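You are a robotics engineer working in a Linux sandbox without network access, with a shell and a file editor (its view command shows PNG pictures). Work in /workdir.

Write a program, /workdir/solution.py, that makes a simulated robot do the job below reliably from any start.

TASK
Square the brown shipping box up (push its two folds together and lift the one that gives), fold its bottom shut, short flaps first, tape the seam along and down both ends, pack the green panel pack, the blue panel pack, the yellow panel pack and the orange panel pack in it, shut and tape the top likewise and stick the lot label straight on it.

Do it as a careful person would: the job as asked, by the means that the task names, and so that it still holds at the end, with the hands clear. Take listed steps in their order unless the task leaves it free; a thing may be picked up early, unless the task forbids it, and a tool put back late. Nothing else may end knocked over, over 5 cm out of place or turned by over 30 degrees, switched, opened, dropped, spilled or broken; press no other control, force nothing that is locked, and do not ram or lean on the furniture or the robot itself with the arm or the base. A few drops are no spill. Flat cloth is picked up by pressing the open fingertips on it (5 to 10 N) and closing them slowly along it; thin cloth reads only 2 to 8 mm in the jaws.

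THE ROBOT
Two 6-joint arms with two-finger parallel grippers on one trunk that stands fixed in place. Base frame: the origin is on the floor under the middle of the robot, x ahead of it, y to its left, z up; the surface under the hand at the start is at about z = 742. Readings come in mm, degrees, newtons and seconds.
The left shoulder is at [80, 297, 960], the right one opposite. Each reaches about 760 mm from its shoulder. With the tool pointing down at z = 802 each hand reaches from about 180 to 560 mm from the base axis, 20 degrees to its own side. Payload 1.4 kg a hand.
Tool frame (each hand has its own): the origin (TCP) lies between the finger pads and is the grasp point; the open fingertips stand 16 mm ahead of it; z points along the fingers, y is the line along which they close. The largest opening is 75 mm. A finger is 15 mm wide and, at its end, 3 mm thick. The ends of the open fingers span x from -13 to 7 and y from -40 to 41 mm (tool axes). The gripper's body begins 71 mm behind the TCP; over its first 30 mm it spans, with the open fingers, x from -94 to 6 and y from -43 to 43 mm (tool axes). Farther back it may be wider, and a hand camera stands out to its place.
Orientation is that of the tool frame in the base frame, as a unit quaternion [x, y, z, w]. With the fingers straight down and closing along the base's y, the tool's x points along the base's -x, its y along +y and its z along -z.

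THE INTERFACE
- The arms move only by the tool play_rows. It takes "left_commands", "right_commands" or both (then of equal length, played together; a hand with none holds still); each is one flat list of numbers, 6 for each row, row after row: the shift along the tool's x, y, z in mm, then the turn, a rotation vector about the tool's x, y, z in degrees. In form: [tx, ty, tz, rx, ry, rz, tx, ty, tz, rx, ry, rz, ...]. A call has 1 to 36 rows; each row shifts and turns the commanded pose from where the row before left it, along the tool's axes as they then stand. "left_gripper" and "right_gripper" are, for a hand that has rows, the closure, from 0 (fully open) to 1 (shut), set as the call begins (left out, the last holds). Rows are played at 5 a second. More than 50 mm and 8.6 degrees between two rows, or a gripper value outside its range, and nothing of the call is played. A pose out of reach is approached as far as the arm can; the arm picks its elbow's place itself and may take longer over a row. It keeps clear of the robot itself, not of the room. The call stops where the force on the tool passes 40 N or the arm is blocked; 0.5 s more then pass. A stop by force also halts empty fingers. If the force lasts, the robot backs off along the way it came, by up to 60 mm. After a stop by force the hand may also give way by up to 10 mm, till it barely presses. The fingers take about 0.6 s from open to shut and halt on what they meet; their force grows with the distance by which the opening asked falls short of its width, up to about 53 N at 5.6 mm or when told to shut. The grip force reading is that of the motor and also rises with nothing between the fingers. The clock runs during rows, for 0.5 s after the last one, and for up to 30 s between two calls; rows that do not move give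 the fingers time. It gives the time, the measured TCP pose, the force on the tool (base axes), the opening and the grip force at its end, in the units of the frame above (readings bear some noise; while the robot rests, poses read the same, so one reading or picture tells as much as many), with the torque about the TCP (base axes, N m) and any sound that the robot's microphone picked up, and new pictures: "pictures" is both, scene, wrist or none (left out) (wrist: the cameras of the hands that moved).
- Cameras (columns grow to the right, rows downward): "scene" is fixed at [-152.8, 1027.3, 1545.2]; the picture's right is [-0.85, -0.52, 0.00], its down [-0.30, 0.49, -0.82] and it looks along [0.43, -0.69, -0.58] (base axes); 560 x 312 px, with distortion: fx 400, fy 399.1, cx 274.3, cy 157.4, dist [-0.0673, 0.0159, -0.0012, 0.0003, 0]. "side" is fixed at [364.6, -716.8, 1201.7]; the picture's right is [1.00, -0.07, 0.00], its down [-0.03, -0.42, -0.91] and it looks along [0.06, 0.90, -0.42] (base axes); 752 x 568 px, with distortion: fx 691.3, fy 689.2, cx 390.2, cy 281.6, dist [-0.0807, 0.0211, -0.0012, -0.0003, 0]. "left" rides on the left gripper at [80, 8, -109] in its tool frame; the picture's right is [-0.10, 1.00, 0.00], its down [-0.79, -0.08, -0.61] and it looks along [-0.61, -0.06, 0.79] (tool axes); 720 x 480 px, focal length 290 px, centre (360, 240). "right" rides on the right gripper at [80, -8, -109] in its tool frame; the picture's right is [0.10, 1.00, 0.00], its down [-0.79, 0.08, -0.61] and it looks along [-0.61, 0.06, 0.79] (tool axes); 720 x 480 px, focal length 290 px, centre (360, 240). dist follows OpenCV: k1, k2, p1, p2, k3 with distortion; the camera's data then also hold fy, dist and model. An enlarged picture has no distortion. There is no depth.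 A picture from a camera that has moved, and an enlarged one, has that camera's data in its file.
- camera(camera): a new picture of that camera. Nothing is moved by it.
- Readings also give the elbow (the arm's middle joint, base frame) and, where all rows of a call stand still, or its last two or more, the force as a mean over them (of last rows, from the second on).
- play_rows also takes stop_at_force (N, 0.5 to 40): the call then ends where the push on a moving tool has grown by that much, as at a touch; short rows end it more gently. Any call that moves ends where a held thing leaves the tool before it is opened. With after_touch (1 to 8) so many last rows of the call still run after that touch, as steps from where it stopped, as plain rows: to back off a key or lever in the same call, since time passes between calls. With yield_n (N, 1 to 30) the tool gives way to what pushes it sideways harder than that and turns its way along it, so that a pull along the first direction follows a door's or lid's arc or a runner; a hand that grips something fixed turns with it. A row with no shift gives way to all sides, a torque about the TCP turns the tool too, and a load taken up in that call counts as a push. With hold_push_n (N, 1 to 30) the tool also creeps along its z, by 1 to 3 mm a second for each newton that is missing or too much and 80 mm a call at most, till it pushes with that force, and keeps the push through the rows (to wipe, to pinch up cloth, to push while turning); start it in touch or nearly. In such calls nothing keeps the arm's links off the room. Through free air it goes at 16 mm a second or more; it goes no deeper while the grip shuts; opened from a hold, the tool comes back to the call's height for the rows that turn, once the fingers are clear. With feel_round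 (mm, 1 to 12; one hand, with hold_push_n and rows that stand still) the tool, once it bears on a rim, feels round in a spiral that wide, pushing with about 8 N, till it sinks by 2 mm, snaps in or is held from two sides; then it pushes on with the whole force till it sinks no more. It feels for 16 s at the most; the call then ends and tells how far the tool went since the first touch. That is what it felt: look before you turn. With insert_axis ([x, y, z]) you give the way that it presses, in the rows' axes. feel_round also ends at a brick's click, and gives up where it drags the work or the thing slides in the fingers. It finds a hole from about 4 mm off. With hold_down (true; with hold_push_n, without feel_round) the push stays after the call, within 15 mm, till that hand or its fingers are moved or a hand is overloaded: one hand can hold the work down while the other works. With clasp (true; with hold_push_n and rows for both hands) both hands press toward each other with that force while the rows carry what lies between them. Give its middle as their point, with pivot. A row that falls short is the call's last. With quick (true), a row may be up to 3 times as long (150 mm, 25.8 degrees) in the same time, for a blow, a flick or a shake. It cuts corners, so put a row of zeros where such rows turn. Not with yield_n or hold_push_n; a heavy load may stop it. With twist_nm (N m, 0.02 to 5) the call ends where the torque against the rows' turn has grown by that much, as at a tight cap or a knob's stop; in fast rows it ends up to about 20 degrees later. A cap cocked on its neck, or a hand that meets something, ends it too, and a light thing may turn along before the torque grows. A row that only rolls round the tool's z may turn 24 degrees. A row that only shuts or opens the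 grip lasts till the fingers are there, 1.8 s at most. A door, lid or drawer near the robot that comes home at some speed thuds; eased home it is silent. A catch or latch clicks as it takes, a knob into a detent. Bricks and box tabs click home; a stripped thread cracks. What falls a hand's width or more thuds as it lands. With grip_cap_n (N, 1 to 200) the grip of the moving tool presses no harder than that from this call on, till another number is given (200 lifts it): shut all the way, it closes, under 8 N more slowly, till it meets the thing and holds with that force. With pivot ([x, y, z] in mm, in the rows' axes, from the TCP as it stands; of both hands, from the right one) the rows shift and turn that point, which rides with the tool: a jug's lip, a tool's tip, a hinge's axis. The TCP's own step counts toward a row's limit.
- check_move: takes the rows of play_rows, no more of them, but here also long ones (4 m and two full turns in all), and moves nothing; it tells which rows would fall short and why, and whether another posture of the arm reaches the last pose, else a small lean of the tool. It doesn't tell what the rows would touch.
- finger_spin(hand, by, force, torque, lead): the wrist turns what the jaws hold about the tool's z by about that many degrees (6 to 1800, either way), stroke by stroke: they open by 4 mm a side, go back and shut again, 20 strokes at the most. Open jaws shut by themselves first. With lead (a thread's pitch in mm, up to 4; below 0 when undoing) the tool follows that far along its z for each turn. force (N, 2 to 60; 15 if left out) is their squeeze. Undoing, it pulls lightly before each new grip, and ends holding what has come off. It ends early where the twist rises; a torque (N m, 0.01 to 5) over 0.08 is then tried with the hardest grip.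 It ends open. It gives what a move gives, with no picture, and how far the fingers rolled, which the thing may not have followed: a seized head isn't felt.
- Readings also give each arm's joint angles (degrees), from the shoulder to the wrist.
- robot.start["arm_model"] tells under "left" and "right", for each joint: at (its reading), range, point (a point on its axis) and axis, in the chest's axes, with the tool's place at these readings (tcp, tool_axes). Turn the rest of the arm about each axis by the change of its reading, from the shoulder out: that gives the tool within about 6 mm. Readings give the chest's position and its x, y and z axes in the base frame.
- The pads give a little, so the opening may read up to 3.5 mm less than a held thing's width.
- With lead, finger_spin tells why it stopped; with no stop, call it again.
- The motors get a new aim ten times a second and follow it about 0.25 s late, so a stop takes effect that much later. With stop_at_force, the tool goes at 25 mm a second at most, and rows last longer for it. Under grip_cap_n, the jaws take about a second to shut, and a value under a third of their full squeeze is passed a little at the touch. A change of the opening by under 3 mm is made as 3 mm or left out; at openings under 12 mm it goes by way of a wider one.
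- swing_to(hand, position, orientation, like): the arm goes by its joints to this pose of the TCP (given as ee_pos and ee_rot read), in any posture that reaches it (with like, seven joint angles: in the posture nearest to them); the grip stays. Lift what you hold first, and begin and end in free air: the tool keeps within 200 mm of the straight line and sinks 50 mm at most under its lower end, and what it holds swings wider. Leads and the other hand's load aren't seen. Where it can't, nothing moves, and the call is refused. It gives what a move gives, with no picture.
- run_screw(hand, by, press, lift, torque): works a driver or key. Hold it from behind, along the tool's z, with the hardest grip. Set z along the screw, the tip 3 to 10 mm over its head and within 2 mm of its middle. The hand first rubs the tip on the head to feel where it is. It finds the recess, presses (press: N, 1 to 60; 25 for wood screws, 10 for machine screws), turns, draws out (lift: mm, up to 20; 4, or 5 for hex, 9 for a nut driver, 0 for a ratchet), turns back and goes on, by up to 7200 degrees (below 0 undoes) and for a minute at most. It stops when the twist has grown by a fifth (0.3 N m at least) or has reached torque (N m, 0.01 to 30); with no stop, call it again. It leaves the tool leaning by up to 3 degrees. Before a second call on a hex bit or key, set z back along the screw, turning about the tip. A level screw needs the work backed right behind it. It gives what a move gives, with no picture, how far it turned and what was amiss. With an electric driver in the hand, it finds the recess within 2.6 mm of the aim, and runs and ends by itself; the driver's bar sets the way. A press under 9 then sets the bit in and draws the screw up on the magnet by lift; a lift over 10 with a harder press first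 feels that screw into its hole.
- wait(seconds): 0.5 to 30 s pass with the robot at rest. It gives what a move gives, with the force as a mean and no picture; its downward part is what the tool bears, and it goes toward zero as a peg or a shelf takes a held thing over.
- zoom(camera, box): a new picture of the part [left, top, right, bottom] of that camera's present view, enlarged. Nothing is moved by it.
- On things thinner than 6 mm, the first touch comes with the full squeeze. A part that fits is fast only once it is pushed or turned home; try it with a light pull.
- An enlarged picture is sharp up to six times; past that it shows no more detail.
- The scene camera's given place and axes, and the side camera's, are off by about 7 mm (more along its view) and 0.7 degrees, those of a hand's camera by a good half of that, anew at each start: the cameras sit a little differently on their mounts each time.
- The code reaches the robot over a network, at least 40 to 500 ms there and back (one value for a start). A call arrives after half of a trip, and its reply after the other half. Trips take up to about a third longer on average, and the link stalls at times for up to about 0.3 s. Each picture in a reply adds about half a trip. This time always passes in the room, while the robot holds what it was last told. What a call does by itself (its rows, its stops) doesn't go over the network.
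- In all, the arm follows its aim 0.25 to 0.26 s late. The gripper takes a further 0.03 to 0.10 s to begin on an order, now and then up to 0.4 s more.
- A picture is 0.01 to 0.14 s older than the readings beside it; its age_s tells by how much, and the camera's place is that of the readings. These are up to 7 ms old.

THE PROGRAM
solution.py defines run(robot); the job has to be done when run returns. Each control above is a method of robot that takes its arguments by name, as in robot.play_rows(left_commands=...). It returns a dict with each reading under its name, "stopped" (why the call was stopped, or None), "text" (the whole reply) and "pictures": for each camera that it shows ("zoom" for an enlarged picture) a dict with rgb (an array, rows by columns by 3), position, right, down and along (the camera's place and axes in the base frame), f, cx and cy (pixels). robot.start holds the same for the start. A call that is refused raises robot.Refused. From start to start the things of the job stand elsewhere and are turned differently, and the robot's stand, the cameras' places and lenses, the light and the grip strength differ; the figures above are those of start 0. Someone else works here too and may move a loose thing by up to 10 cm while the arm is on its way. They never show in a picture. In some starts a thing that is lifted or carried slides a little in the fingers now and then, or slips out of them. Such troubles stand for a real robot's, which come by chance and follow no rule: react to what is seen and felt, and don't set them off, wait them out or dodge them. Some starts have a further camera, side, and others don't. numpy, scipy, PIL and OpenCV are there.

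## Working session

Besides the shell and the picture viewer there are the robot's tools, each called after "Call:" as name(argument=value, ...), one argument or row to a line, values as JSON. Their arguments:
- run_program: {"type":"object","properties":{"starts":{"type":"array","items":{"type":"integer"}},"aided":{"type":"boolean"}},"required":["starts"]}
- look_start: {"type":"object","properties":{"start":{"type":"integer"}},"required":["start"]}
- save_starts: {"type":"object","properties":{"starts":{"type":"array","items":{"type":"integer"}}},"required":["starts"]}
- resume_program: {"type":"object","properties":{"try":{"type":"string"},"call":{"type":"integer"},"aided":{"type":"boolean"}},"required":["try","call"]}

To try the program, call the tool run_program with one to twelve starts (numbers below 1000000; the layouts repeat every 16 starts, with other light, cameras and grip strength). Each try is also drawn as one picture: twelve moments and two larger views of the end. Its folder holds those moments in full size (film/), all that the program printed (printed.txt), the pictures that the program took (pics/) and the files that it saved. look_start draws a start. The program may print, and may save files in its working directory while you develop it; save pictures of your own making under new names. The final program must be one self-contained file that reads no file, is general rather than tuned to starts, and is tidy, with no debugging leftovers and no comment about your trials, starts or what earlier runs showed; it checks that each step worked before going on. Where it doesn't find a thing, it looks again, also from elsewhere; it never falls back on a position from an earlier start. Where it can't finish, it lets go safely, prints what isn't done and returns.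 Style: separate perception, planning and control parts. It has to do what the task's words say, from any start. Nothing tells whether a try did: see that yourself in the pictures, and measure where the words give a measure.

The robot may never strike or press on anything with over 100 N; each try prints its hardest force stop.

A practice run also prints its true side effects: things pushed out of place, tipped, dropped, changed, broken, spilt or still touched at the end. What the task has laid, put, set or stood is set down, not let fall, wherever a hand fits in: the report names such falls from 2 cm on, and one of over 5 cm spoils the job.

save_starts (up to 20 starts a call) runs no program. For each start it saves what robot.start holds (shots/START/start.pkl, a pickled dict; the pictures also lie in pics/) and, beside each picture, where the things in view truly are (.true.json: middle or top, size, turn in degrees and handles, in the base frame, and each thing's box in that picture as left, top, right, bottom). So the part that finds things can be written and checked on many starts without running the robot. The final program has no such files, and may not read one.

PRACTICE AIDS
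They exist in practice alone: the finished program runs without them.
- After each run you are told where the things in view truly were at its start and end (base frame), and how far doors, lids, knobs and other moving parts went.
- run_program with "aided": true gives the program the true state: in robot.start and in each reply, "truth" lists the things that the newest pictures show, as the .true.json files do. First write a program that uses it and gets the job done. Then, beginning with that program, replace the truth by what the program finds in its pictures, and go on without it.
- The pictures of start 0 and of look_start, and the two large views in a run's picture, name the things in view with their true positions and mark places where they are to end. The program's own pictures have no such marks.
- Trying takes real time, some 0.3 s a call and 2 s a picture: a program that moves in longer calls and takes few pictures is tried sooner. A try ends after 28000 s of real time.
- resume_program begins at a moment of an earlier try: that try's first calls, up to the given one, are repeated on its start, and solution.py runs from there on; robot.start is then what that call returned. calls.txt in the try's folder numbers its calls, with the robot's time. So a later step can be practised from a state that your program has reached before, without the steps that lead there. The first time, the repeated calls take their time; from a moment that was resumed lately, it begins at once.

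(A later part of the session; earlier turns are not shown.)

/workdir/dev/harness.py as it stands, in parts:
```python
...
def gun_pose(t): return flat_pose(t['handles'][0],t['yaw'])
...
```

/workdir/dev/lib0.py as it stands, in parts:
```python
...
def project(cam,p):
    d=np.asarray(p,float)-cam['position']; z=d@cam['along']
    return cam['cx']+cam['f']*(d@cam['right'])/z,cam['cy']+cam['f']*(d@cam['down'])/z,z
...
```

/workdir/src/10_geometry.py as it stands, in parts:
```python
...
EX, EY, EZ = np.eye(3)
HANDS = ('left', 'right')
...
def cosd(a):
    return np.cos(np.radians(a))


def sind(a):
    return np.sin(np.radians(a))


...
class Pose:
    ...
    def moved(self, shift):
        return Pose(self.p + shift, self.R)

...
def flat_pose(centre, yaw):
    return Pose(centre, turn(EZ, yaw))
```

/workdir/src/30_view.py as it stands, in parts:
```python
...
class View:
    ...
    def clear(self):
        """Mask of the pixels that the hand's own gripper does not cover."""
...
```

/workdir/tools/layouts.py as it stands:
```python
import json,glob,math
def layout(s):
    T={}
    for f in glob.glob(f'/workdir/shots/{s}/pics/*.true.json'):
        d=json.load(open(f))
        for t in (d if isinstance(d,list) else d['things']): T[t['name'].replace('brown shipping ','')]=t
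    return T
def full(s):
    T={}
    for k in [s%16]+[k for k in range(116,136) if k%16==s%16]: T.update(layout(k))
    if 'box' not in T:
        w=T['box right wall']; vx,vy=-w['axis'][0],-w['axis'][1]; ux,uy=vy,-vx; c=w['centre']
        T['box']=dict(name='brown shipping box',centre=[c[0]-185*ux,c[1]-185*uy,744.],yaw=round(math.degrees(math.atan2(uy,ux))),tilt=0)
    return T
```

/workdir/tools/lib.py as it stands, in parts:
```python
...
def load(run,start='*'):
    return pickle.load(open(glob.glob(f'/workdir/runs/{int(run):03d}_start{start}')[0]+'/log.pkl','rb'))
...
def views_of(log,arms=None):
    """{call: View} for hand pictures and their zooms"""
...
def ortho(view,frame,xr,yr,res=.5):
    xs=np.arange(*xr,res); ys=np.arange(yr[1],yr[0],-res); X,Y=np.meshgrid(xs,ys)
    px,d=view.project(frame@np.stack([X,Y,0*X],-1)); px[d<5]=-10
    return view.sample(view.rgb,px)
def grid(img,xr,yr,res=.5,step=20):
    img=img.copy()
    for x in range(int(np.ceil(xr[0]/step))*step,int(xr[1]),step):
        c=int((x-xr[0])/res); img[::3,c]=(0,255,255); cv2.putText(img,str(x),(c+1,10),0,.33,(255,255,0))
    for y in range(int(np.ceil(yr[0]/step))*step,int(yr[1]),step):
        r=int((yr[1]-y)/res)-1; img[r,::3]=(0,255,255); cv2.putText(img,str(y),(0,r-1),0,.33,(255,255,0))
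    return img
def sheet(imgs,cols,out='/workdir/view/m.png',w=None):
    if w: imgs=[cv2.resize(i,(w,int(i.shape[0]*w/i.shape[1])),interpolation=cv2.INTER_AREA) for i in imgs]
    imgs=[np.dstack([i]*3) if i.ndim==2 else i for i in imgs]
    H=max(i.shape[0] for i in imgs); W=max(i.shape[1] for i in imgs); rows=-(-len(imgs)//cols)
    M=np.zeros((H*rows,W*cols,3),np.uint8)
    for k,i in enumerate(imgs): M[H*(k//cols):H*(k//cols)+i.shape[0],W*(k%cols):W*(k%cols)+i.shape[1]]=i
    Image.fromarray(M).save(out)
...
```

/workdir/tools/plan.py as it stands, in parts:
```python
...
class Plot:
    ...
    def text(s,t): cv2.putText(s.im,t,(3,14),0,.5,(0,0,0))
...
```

View /workdir/start0/pics/000_side.png

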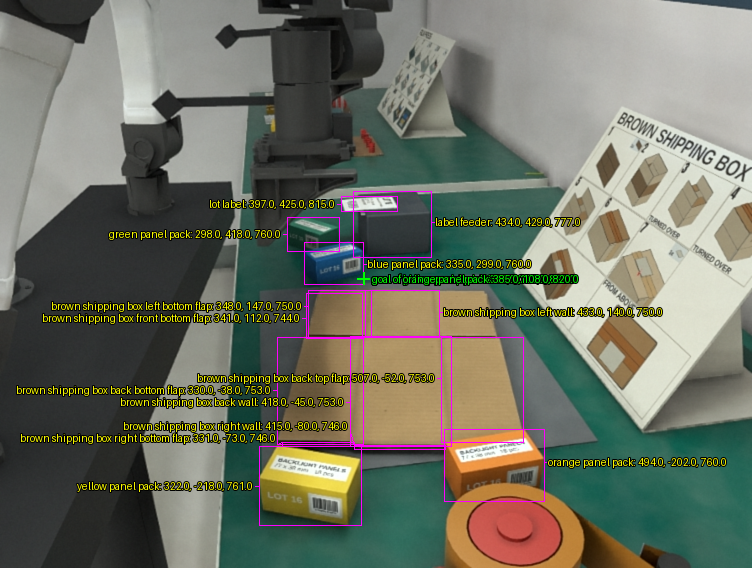

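```bash
cd /workdir && cat > /tmp/a.py <<'E'
import sys; sys.path.insert(0,'/workdir/tools')
exec(open('/workdir/tools/lib.py').read())
log=load(60,17); V=views_of(log)
print(list(V)); 
ks=list(V)[-8:]
sheet([V[k].rgb for k in ks],2,w=640)
for k,t in log[-1]['truth'].items(): print(k,{a:b for a,b in t.items() if a in('centre','yaw','size','now','handles')})
E
python3 /tmp/a.py; cat tools/plan.py; ls -la runs/060_start17
```

```text
[(0, 'right'), (0, 'left'), (4, 'right'), (4, 'left'), (6, 'right'), (6, 'left'), (8, 'right'), (8, 'left'), (10, 'right'), (10, 'left'), (12, 'right'), (12, 'left'), (14, 'right'), (14, 'left'), (16, 'right'), (16, 'left'), (18, 'right'), (18, 'left'), (20, 'right'), (20, 'left'), (22, 'right'), (22, 'left'), (24, 'right'), (24, 'left'), (26, 'right'), (26, 'left'), (28, 'right'), (28, 'left'), (30, 'right'), (30, 'left')]
box {'centre': [466.0, 70.0, 744.0], 'size': [220.0, 101.0, 4.0], 'yaw': -109.0}
green panel pack {'centre': [342.0, 334.0, 760.0], 'size': [82.0, 46.0, 40.0], 'yaw': -118.0}
box inside {'size': [208.0, 138.0], 'yaw': -109.0}
blue panel pack {'centre': [492.0, 295.0, 760.0], 'size': [82.0, 46.0, 40.0], 'yaw': -14.0}
yellow panel pack {'centre': [259.0, -202.0, 761.0], 'size': [82.0, 46.0, 40.0], 'yaw': 96.0}
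orange panel pack {'centre': [400.0, -230.0, 760.0], 'size': [82.0, 46.0, 40.0], 'yaw': 170.0}
lot label {'centre': [507.0, 411.0, 815.0], 'size': [60.0, 90.0, 0.0], 'yaw': -90.0}
box back bottom flap {'centre': [333.0, -43.0, 753.0], 'handles': [[293.0, -66.0, 753.0]], 'now': 0.0}
box right bottom flap {'centre': [325.0, -77.0, 746.0], 'handles': [[305.0, -45.0, 746.0]], 'now': -0.0}
box back wall {'centre': [417.0, -72.0, 753.0], 'now': 178.0}
box front bottom flap {'centre': [382.0, 99.0, 744.0], 'handles': [[366.0, 142.0, 744.0]], 'now': 0.0}
box back top flap {'centre': [501.0, -101.0, 753.0], 'handles': [[529.0, -111.0, 753.0]], 'now': 0.0}
box left bottom flap {'centre': [398.0, 131.0, 750.0], 'handles': [[362.0, 118.0, 751.0]], 'now': 0.0}
box left wall {'centre': [478.0, 103.0, 750.0], 'now': 2.0}
box front top flap {'centre': [550.0, 40.0, 744.0], 'handles': [[578.0, 30.0, 744.0]], 'now': 0.0}
box left top flap {'centre': [558.0, 75.0, 750.0], 'handles': [[586.0, 65.0, 750.0]], 'now': 0.0}
label feeder {'centre': [545.0, 411.0, 777.0], 'size': [120.0, 118.0, 75.0], 'yaw': -90.0}
red tape gun {'centre': [426.0, -372.0, 769.0], 'size': [307.0, 125.0, 58.0], 'yaw': -10.0, 'handles': [[331.0, -374.0, 769.0]]}
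box right wall {'centre': [405.0, -105.0, 746.0], 'now': 2.0}
box right top flap {'centre': [485.0, -133.0, 746.0], 'handles': [[513.0, -143.0, 746.0]], 'now': -0.0}
# top-view drawing helper
COL=dict(green=(0,160,0),blue=(0,80,255),yellow=(230,200,0),orange=(255,120,0))
class Plot:
    def __init__(s,k=.3): s.k=k; s.im=np.full((int(720*k),int(1400*k),3),255,np.uint8); s.im[-1]=s.im[:,-1]=0
    def px(s,P): P=np.asarray(P,float); return np.round(np.stack([(700-P[...,1])*s.k,(820-P[...,0])*s.k],-1)).astype(np.int32)
    def rect(s,c,size,yaw,col,fill=True):
        P=s.px(flat_pose((c[0],c[1],0),yaw)@(np.array([[1,1,0],[1,-1,0],[-1,-1,0],[-1,1,0]])*np.array(size)/2))
        cv2.fillConvexPoly(s.im,P,col) if fill else cv2.polylines(s.im,[P],True,col)
    def circle(s,c,r,col=(180,180,180)): cv2.circle(s.im,tuple(int(x) for x in s.px(c)),int(r*s.k),col)
    def text(s,t): cv2.putText(s.im,t,(3,14),0,.5,(0,0,0))
    def layout(s,T):
        b=T['box']; s.rect(np.array(b['centre'])+level(b['yaw'])*75,(370,253,0),b['yaw'],(210,180,140))
        for c in COL:
            if c+' panel pack' in T: t=T[c+' panel pack']; s.rect(t['centre'],t['size'],t['yaw'],COL[c])
        for k,col in(('label feeder',(120,120,120)),('red tape gun',(255,150,150)),('lot label',(0,0,0))):
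            if k in T: s.rect(T[k]['centre'],T[k]['size'],T[k]['yaw'],col)
        for sy in(-300,300): s.circle((60,sy),490)
        s.rect((400,0),(4,4,0),0,(0,0,0))
total 33836
drwxr-xr-x  2 agent agent     4096 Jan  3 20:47 .
drwxr-xr-x 70 agent agent     4096 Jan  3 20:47 ..
-rw-r--r--  1 agent agent      586 Jan  1  1970 calls.txt
-rw-r--r--  1 agent agent  1462470 Jan  1  1970 film.png
-rw-r--r--  1 agent agent 33106933 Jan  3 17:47 log.pkl
-rw-r--r--  1 agent agent      215 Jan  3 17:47 printed.txt
-rw-r--r--  1 agent agent    54813 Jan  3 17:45 solution.py
```

View /workdir/view/m.png

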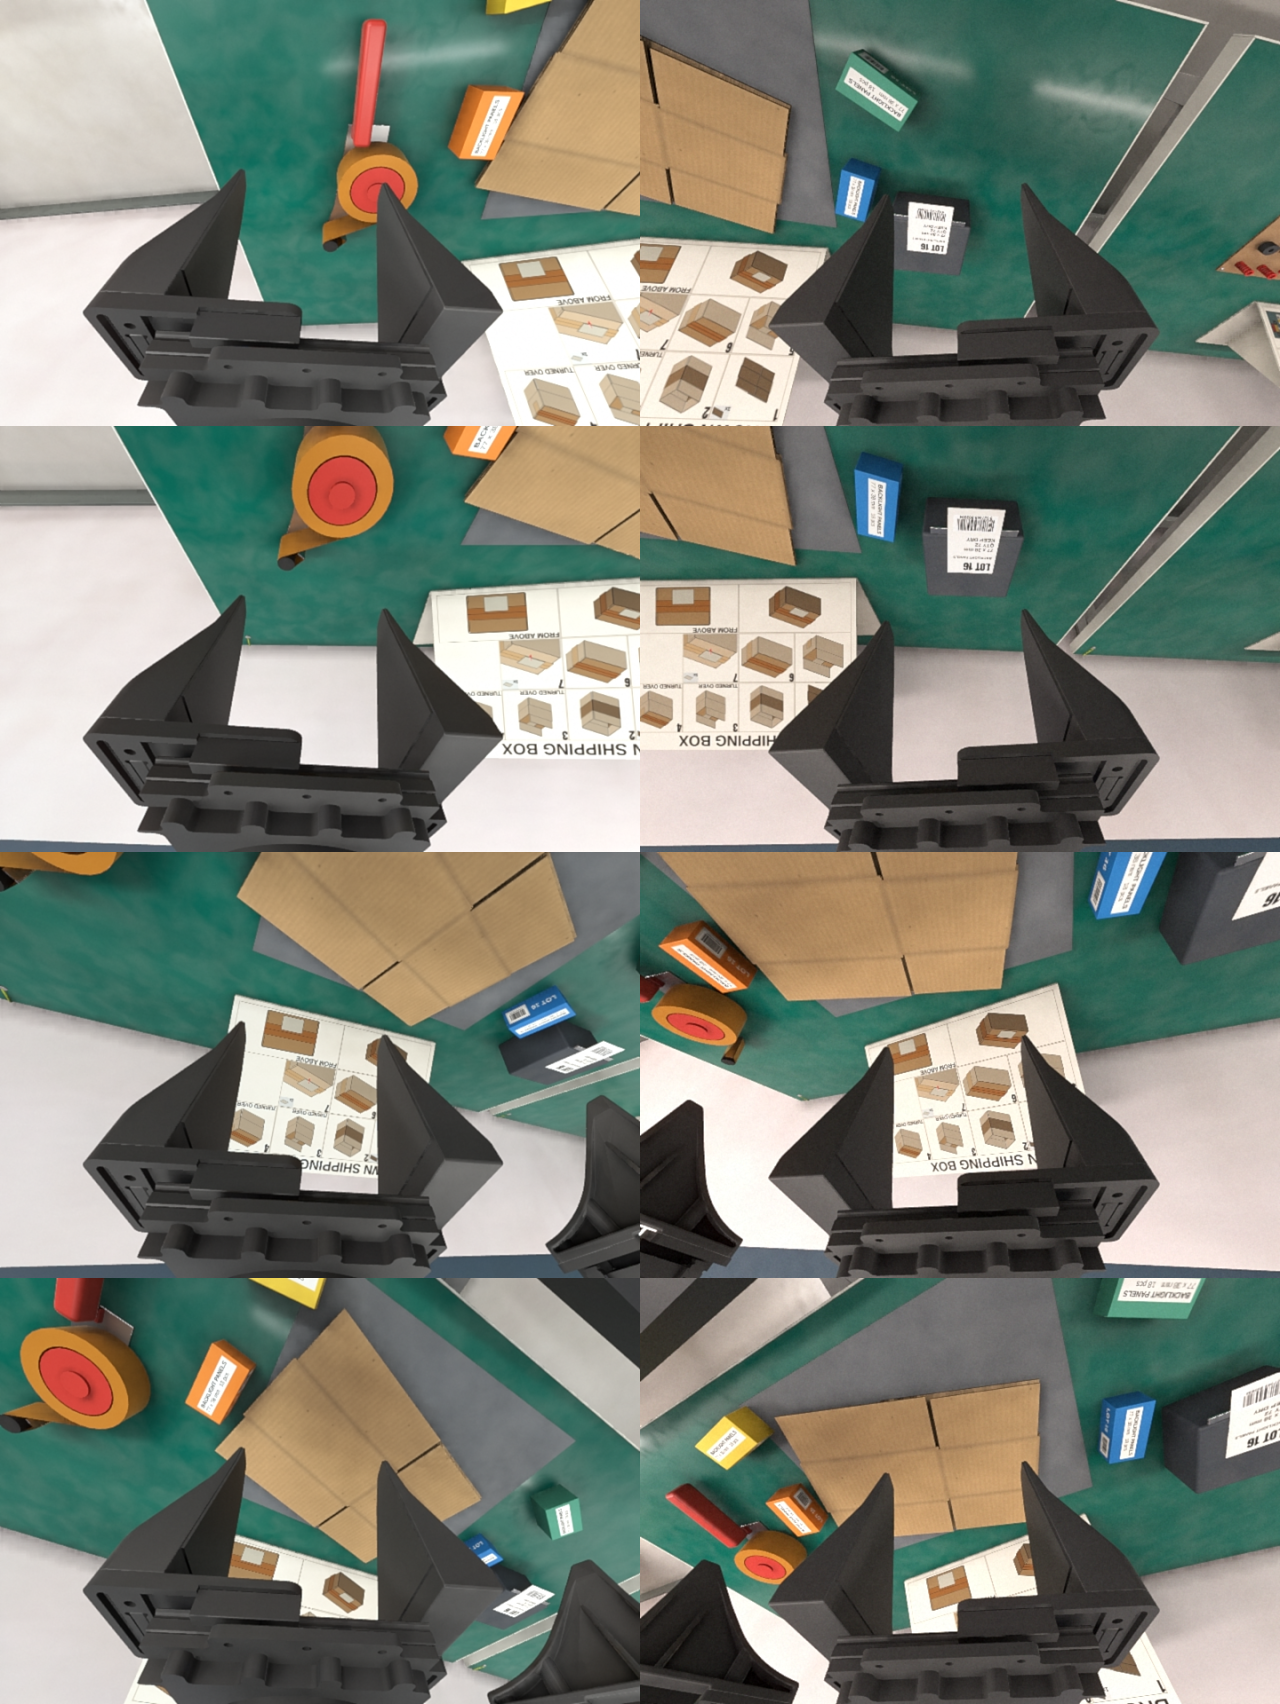

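```bash
cd /workdir && cat > /tmp/a.py <<'E'
import sys; sys.path.insert(0,'/workdir/tools')
exec(open('/workdir/tools/lib.py').read()); exec(open('/workdir/tools/plan.py').read())
from layouts import full
ims=[]
for s in range(128,144):
    s=s if s<132 else s-16
    p=Plot(.26); p.layout(full(s)); p.text(str(s%16)); ims.append(p.im)
sheet(ims,4,'/workdir/view/lay.png')
E
python3 /tmp/a.py
```

```text
(no output)
```

View /workdir/view/lay.png

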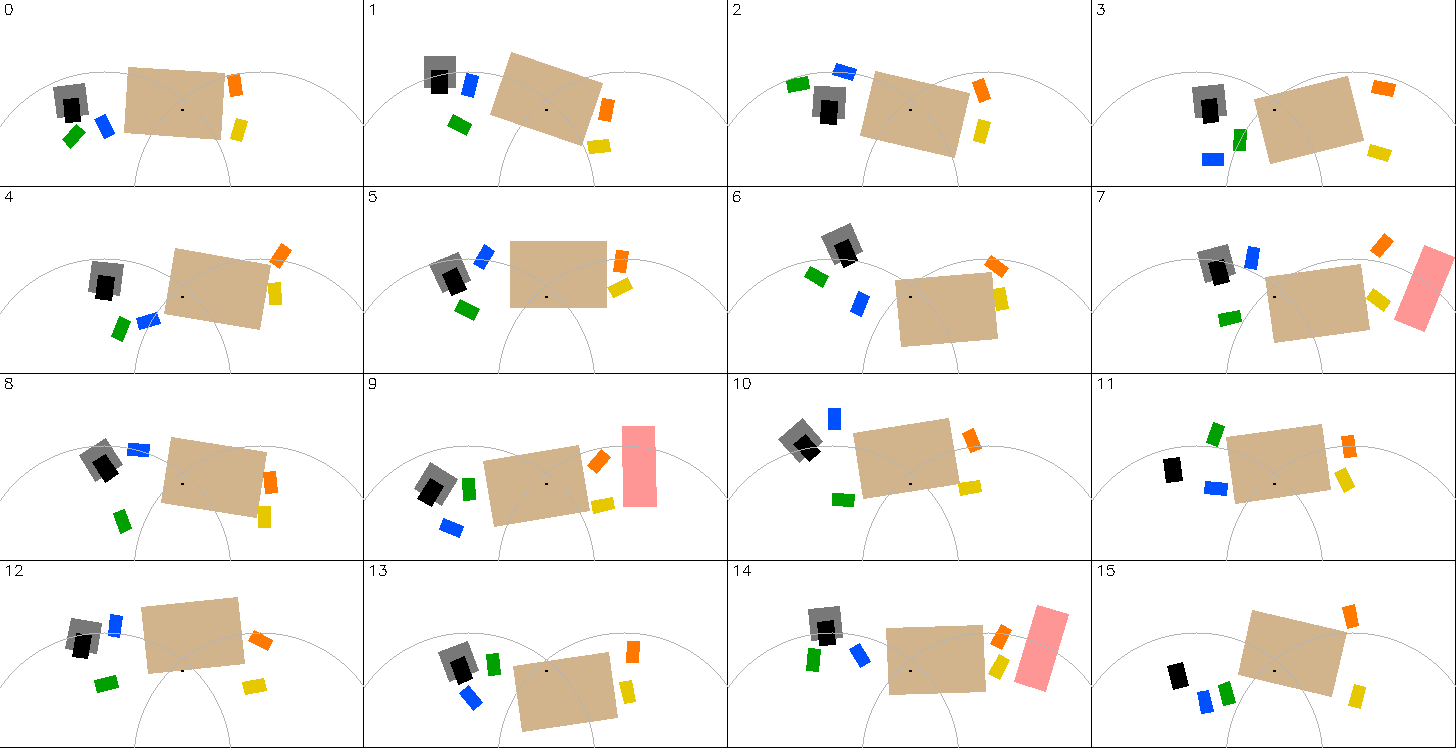

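```bash
cd /workdir && cat > /tmp/a.py <<'E'
import sys; sys.path.insert(0,'/workdir/tools')
exec(open('/workdir/tools/lib.py').read())
np.set_printoptions(precision=2,suppress=True,linewidth=220)
S={}; crops=[]
for st in range(17,25):
    log=load(60,st); V=views_of(log); T=log[-1]['truth']; vs=list(V.values())[2:]
    wb={}
    for h in HANDS:
        px=np.concatenate([v.rgb[400:450,200:500].reshape(-1,3) for v in vs if v.arm.hand==h]).mean(0); wb[h]=px
    print(st,wb['left'],wb['right'],'gun' if 'red tape gun' in T else '',T.get('red tape gun',{}).get('handles'),T.get('red tape gun',{}).get('yaw'))
    P={}
    b=flat_pose(T['box']['centre'],T['box']['yaw']); P['card']=b@np.array([(s,v,9) for s in(-80,0,100,200) for v in(-90,0,90)])
    for c in('green','blue','yellow','orange'):
        t=T[c+' panel pack']; f=flat_pose(t['centre'],t['yaw']); P[c]=f@np.array([(x,y,20) for x in(-30,0,30) for y in(-18,18)])
        if c=='green':
            for v in vs[-7::2]+vs[-8:-7]: crops.append(ortho(v,f.moved(EZ*20),(-70,70),(-50,50),.7))
    if 'red tape gun' in T:
        g=gun_pose(T['red tape gun']); P['handle']=g@np.array([(x,-1,17) for x in(-20,10,40)]); P['hub']=g@np.array([(131+25*cosd(a),26+25*sind(a),26) for a in(0,120,240)]); P['roll']=g@np.array([(131+45*cosd(a),26+45*sind(a),24) for a in(0,120,240)])
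        P['table']=g@np.array([(x,y,-29) for x in(-20,30) for y in(-70,-100)])
    f=flat_pose(T['label feeder']['centre'],T['label feeder']['yaw']); P['feeder']=f@np.array([(x,y,38) for x in(-45,45) for y in(0,30)])
    for v in vs[-8:]:
        cl=v.clear(); im=cv2.blur(v.rgb,(2,2)).astype(float)
        for k,p in P.items():
            px,d=v.project(p)
            for (x,y),dd in zip(px.round().astype(int),d):
                if 0<=x<720 and 0<=y<480 and cl[y,x] and 50<dd<420:
                    w=wb[v.arm.hand]; c=np.log(im[y,x]/w*w.mean()+4); S.setdefault(k,[]).append((c[0]-c[1],c[1]-c[2],c.max()-np.log(w.mean())))
for k,a in S.items(): a=np.array(a); print(k.ljust(7),len(a),*[np.percentile(a[:,i],(5,25,50,75,95)) for i in range(3)])
sheet(crops,5)
E
python3 /tmp/a.py
```

```text
17 [63.41 60.28 57.91] [63.18 62.47 61.07] gun [[331.0, -374.0, 769.0]] -10.0
18 [65.4  63.6  59.46] [49.52 47.45 44.13] gun [[339.0, -429.0, 769.0]] 1.0
19 [61.8  59.37 59.23] [54.7  54.86 56.05] gun [[213.0, -584.0, 769.0]] 2.0
20 [51.07 49.53 47.79] [52.44 49.25 46.92] gun [[408.0, -528.0, 769.0]] -5.0
21 [53.09 54.66 56.62] [55.93 56.14 58.66] gun [[462.0, -462.0, 769.0]] 10.0
22 [46.8  46.26 44.87] [53.61 50.46 48.57] gun [[358.0, -481.0, 769.0]] -8.0
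23 [44.58 41.52 38.2 ] [47.94 43.52 38.51] gun [[337.0, -558.0, 769.0]] -22.0
24 [53.71 53.8  55.31] [61.66 59.81 59.47] gun [[241.0, -468.0, 769.0]] -16.0
card    319 [0.17 0.18 0.19 0.2  0.21] [0.3  0.31 0.32 0.32 0.34] [0.92 1.02 1.11 1.2  1.32]
yellow  110 [0.02 0.07 0.1  0.11 0.13] [0.64 0.83 0.94 0.98 1.04] [1.24 1.4  1.52 1.57 1.62]
orange  161 [-0.21  0.41  0.47  0.49  0.53] [0.25 0.64 0.74 0.82 0.93] [0.43 1.35 1.42 1.54 1.67]
handle  27 [0.77 0.92 1.02 1.05 1.07] [0.05 0.06 0.09 0.1  0.11] [1.23 1.29 1.33 1.35 1.37]
hub     49 [0.97 1.03 1.05 1.07 1.1 ] [0.08 0.08 0.09 0.1  0.13] [1.11 1.21 1.28 1.36 1.42]
roll    50 [0.37 0.39 0.39 0.4  0.47] [0.66 0.8  0.83 0.88 0.93] [1.09 1.17 1.23 1.33 1.4 ]
table   31 [-1.36 -1.05 -0.89 -0.77 -0.64] [0.09 0.1  0.12 0.12 0.13] [0.62 0.65 0.69 0.72 0.79]
green   121 [-0.72 -0.63 -0.61 -0.57 -0.53] [0.13 0.14 0.15 0.16 0.18] [0.85 0.95 0.99 1.05 1.18]
blue    150 [-0.95 -0.87 -0.83 -0.74 -0.6 ] [-0.46 -0.44 -0.43 -0.41 -0.24] [0.86 1.16 1.25 1.31 1.44]
feeder  105 [-0.06 -0.06 -0.05 -0.04 -0.03] [-0.08 -0.07 -0.06 -0.06 -0.05] [0.33 0.44 0.51 0.59 0.7 ]
```

View /workdir/view/m.png

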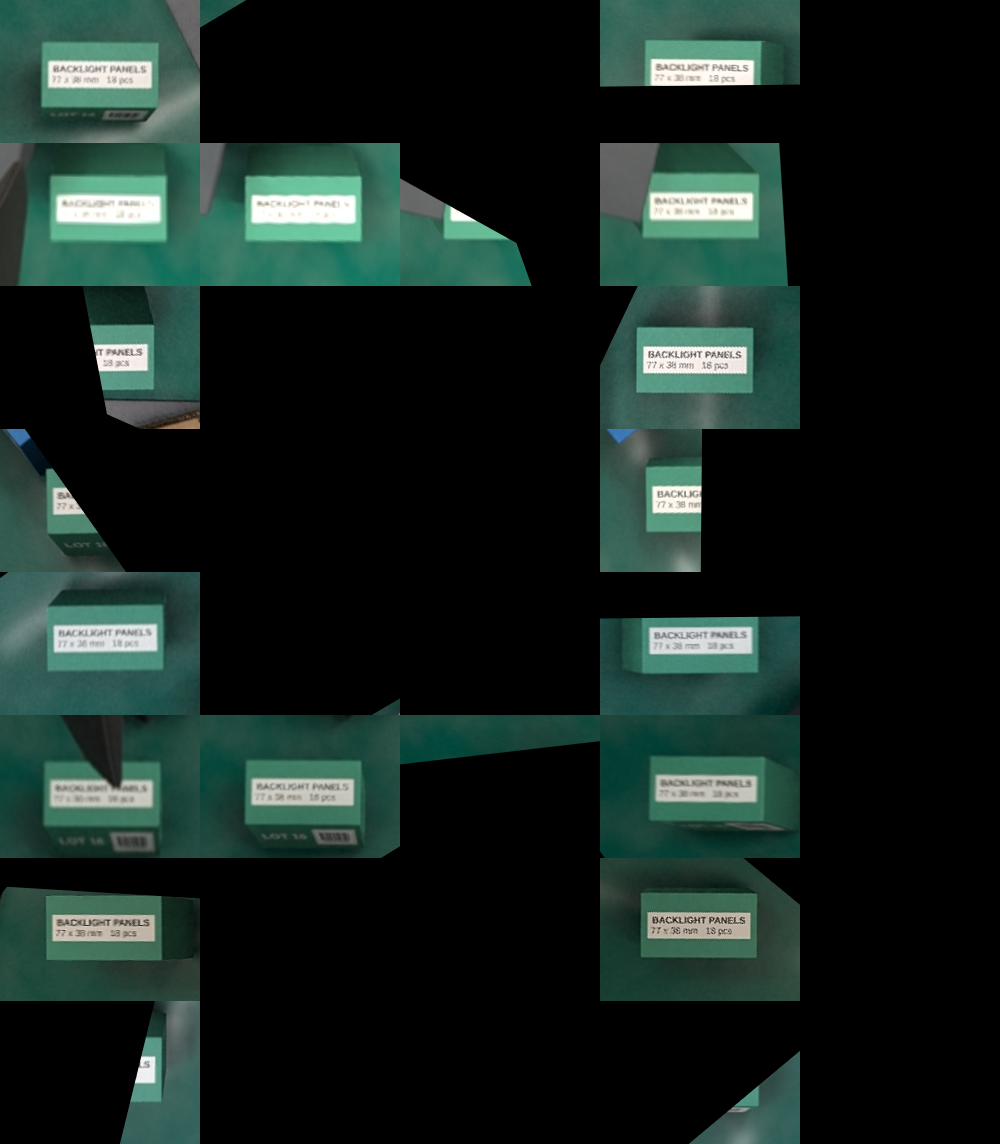

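```bash
cd /workdir && mkdir -p old && cp -r src old/src1 && cp dev/harness.py old/harness1.py && cp tools/lib.py old/lib1.py
cat > /tmp/a.py <<'E'
import sys; sys.path.insert(0,'/workdir/tools')
exec(open('/workdir/tools/lib.py').read())
ims=[]
for st in (17,20):
    log=load(60,st); V=views_of(log); T=log[-1]['truth']; vs=list(V.values())[-8:]
    g=gun_pose(T['red tape gun'])
    ims.append(grid(ortho(vs[0],g.moved(EZ*17),(-70,260),(-60,100),.5),(-70,260),(-60,100)))
    f=flat_pose(T['lot label']['centre'],T['lot label']['yaw']+90)
    ims.append(grid(ortho(vs[3 if st==17 else 1],f,(-70,120),(-80,80),.5),(-70,120),(-80,80)))
log=load(55); V=views_of(log); print(list(V))
ims+=[cv2.resize(v.rgb,(480,320)) for v in list(V.values())[-1:]]
log=load(49); V=views_of(log); print(list(V))
ims+=[cv2.resize(v.rgb,(480,320)) for v in list(V.values())[-3:]]
sheet(ims,2)
E
python3 /tmp/a.py
```

```text
[(282, 'right')]
[(162, 'left'), (169, 'left'), (172, 'left'), (180, 'left'), (190, 'left'), (193, 'left'), (202, 'right'), (212, 'right'), (215, 'right'), (222, 'right'), (230, 'right'), (233, 'right')]
```

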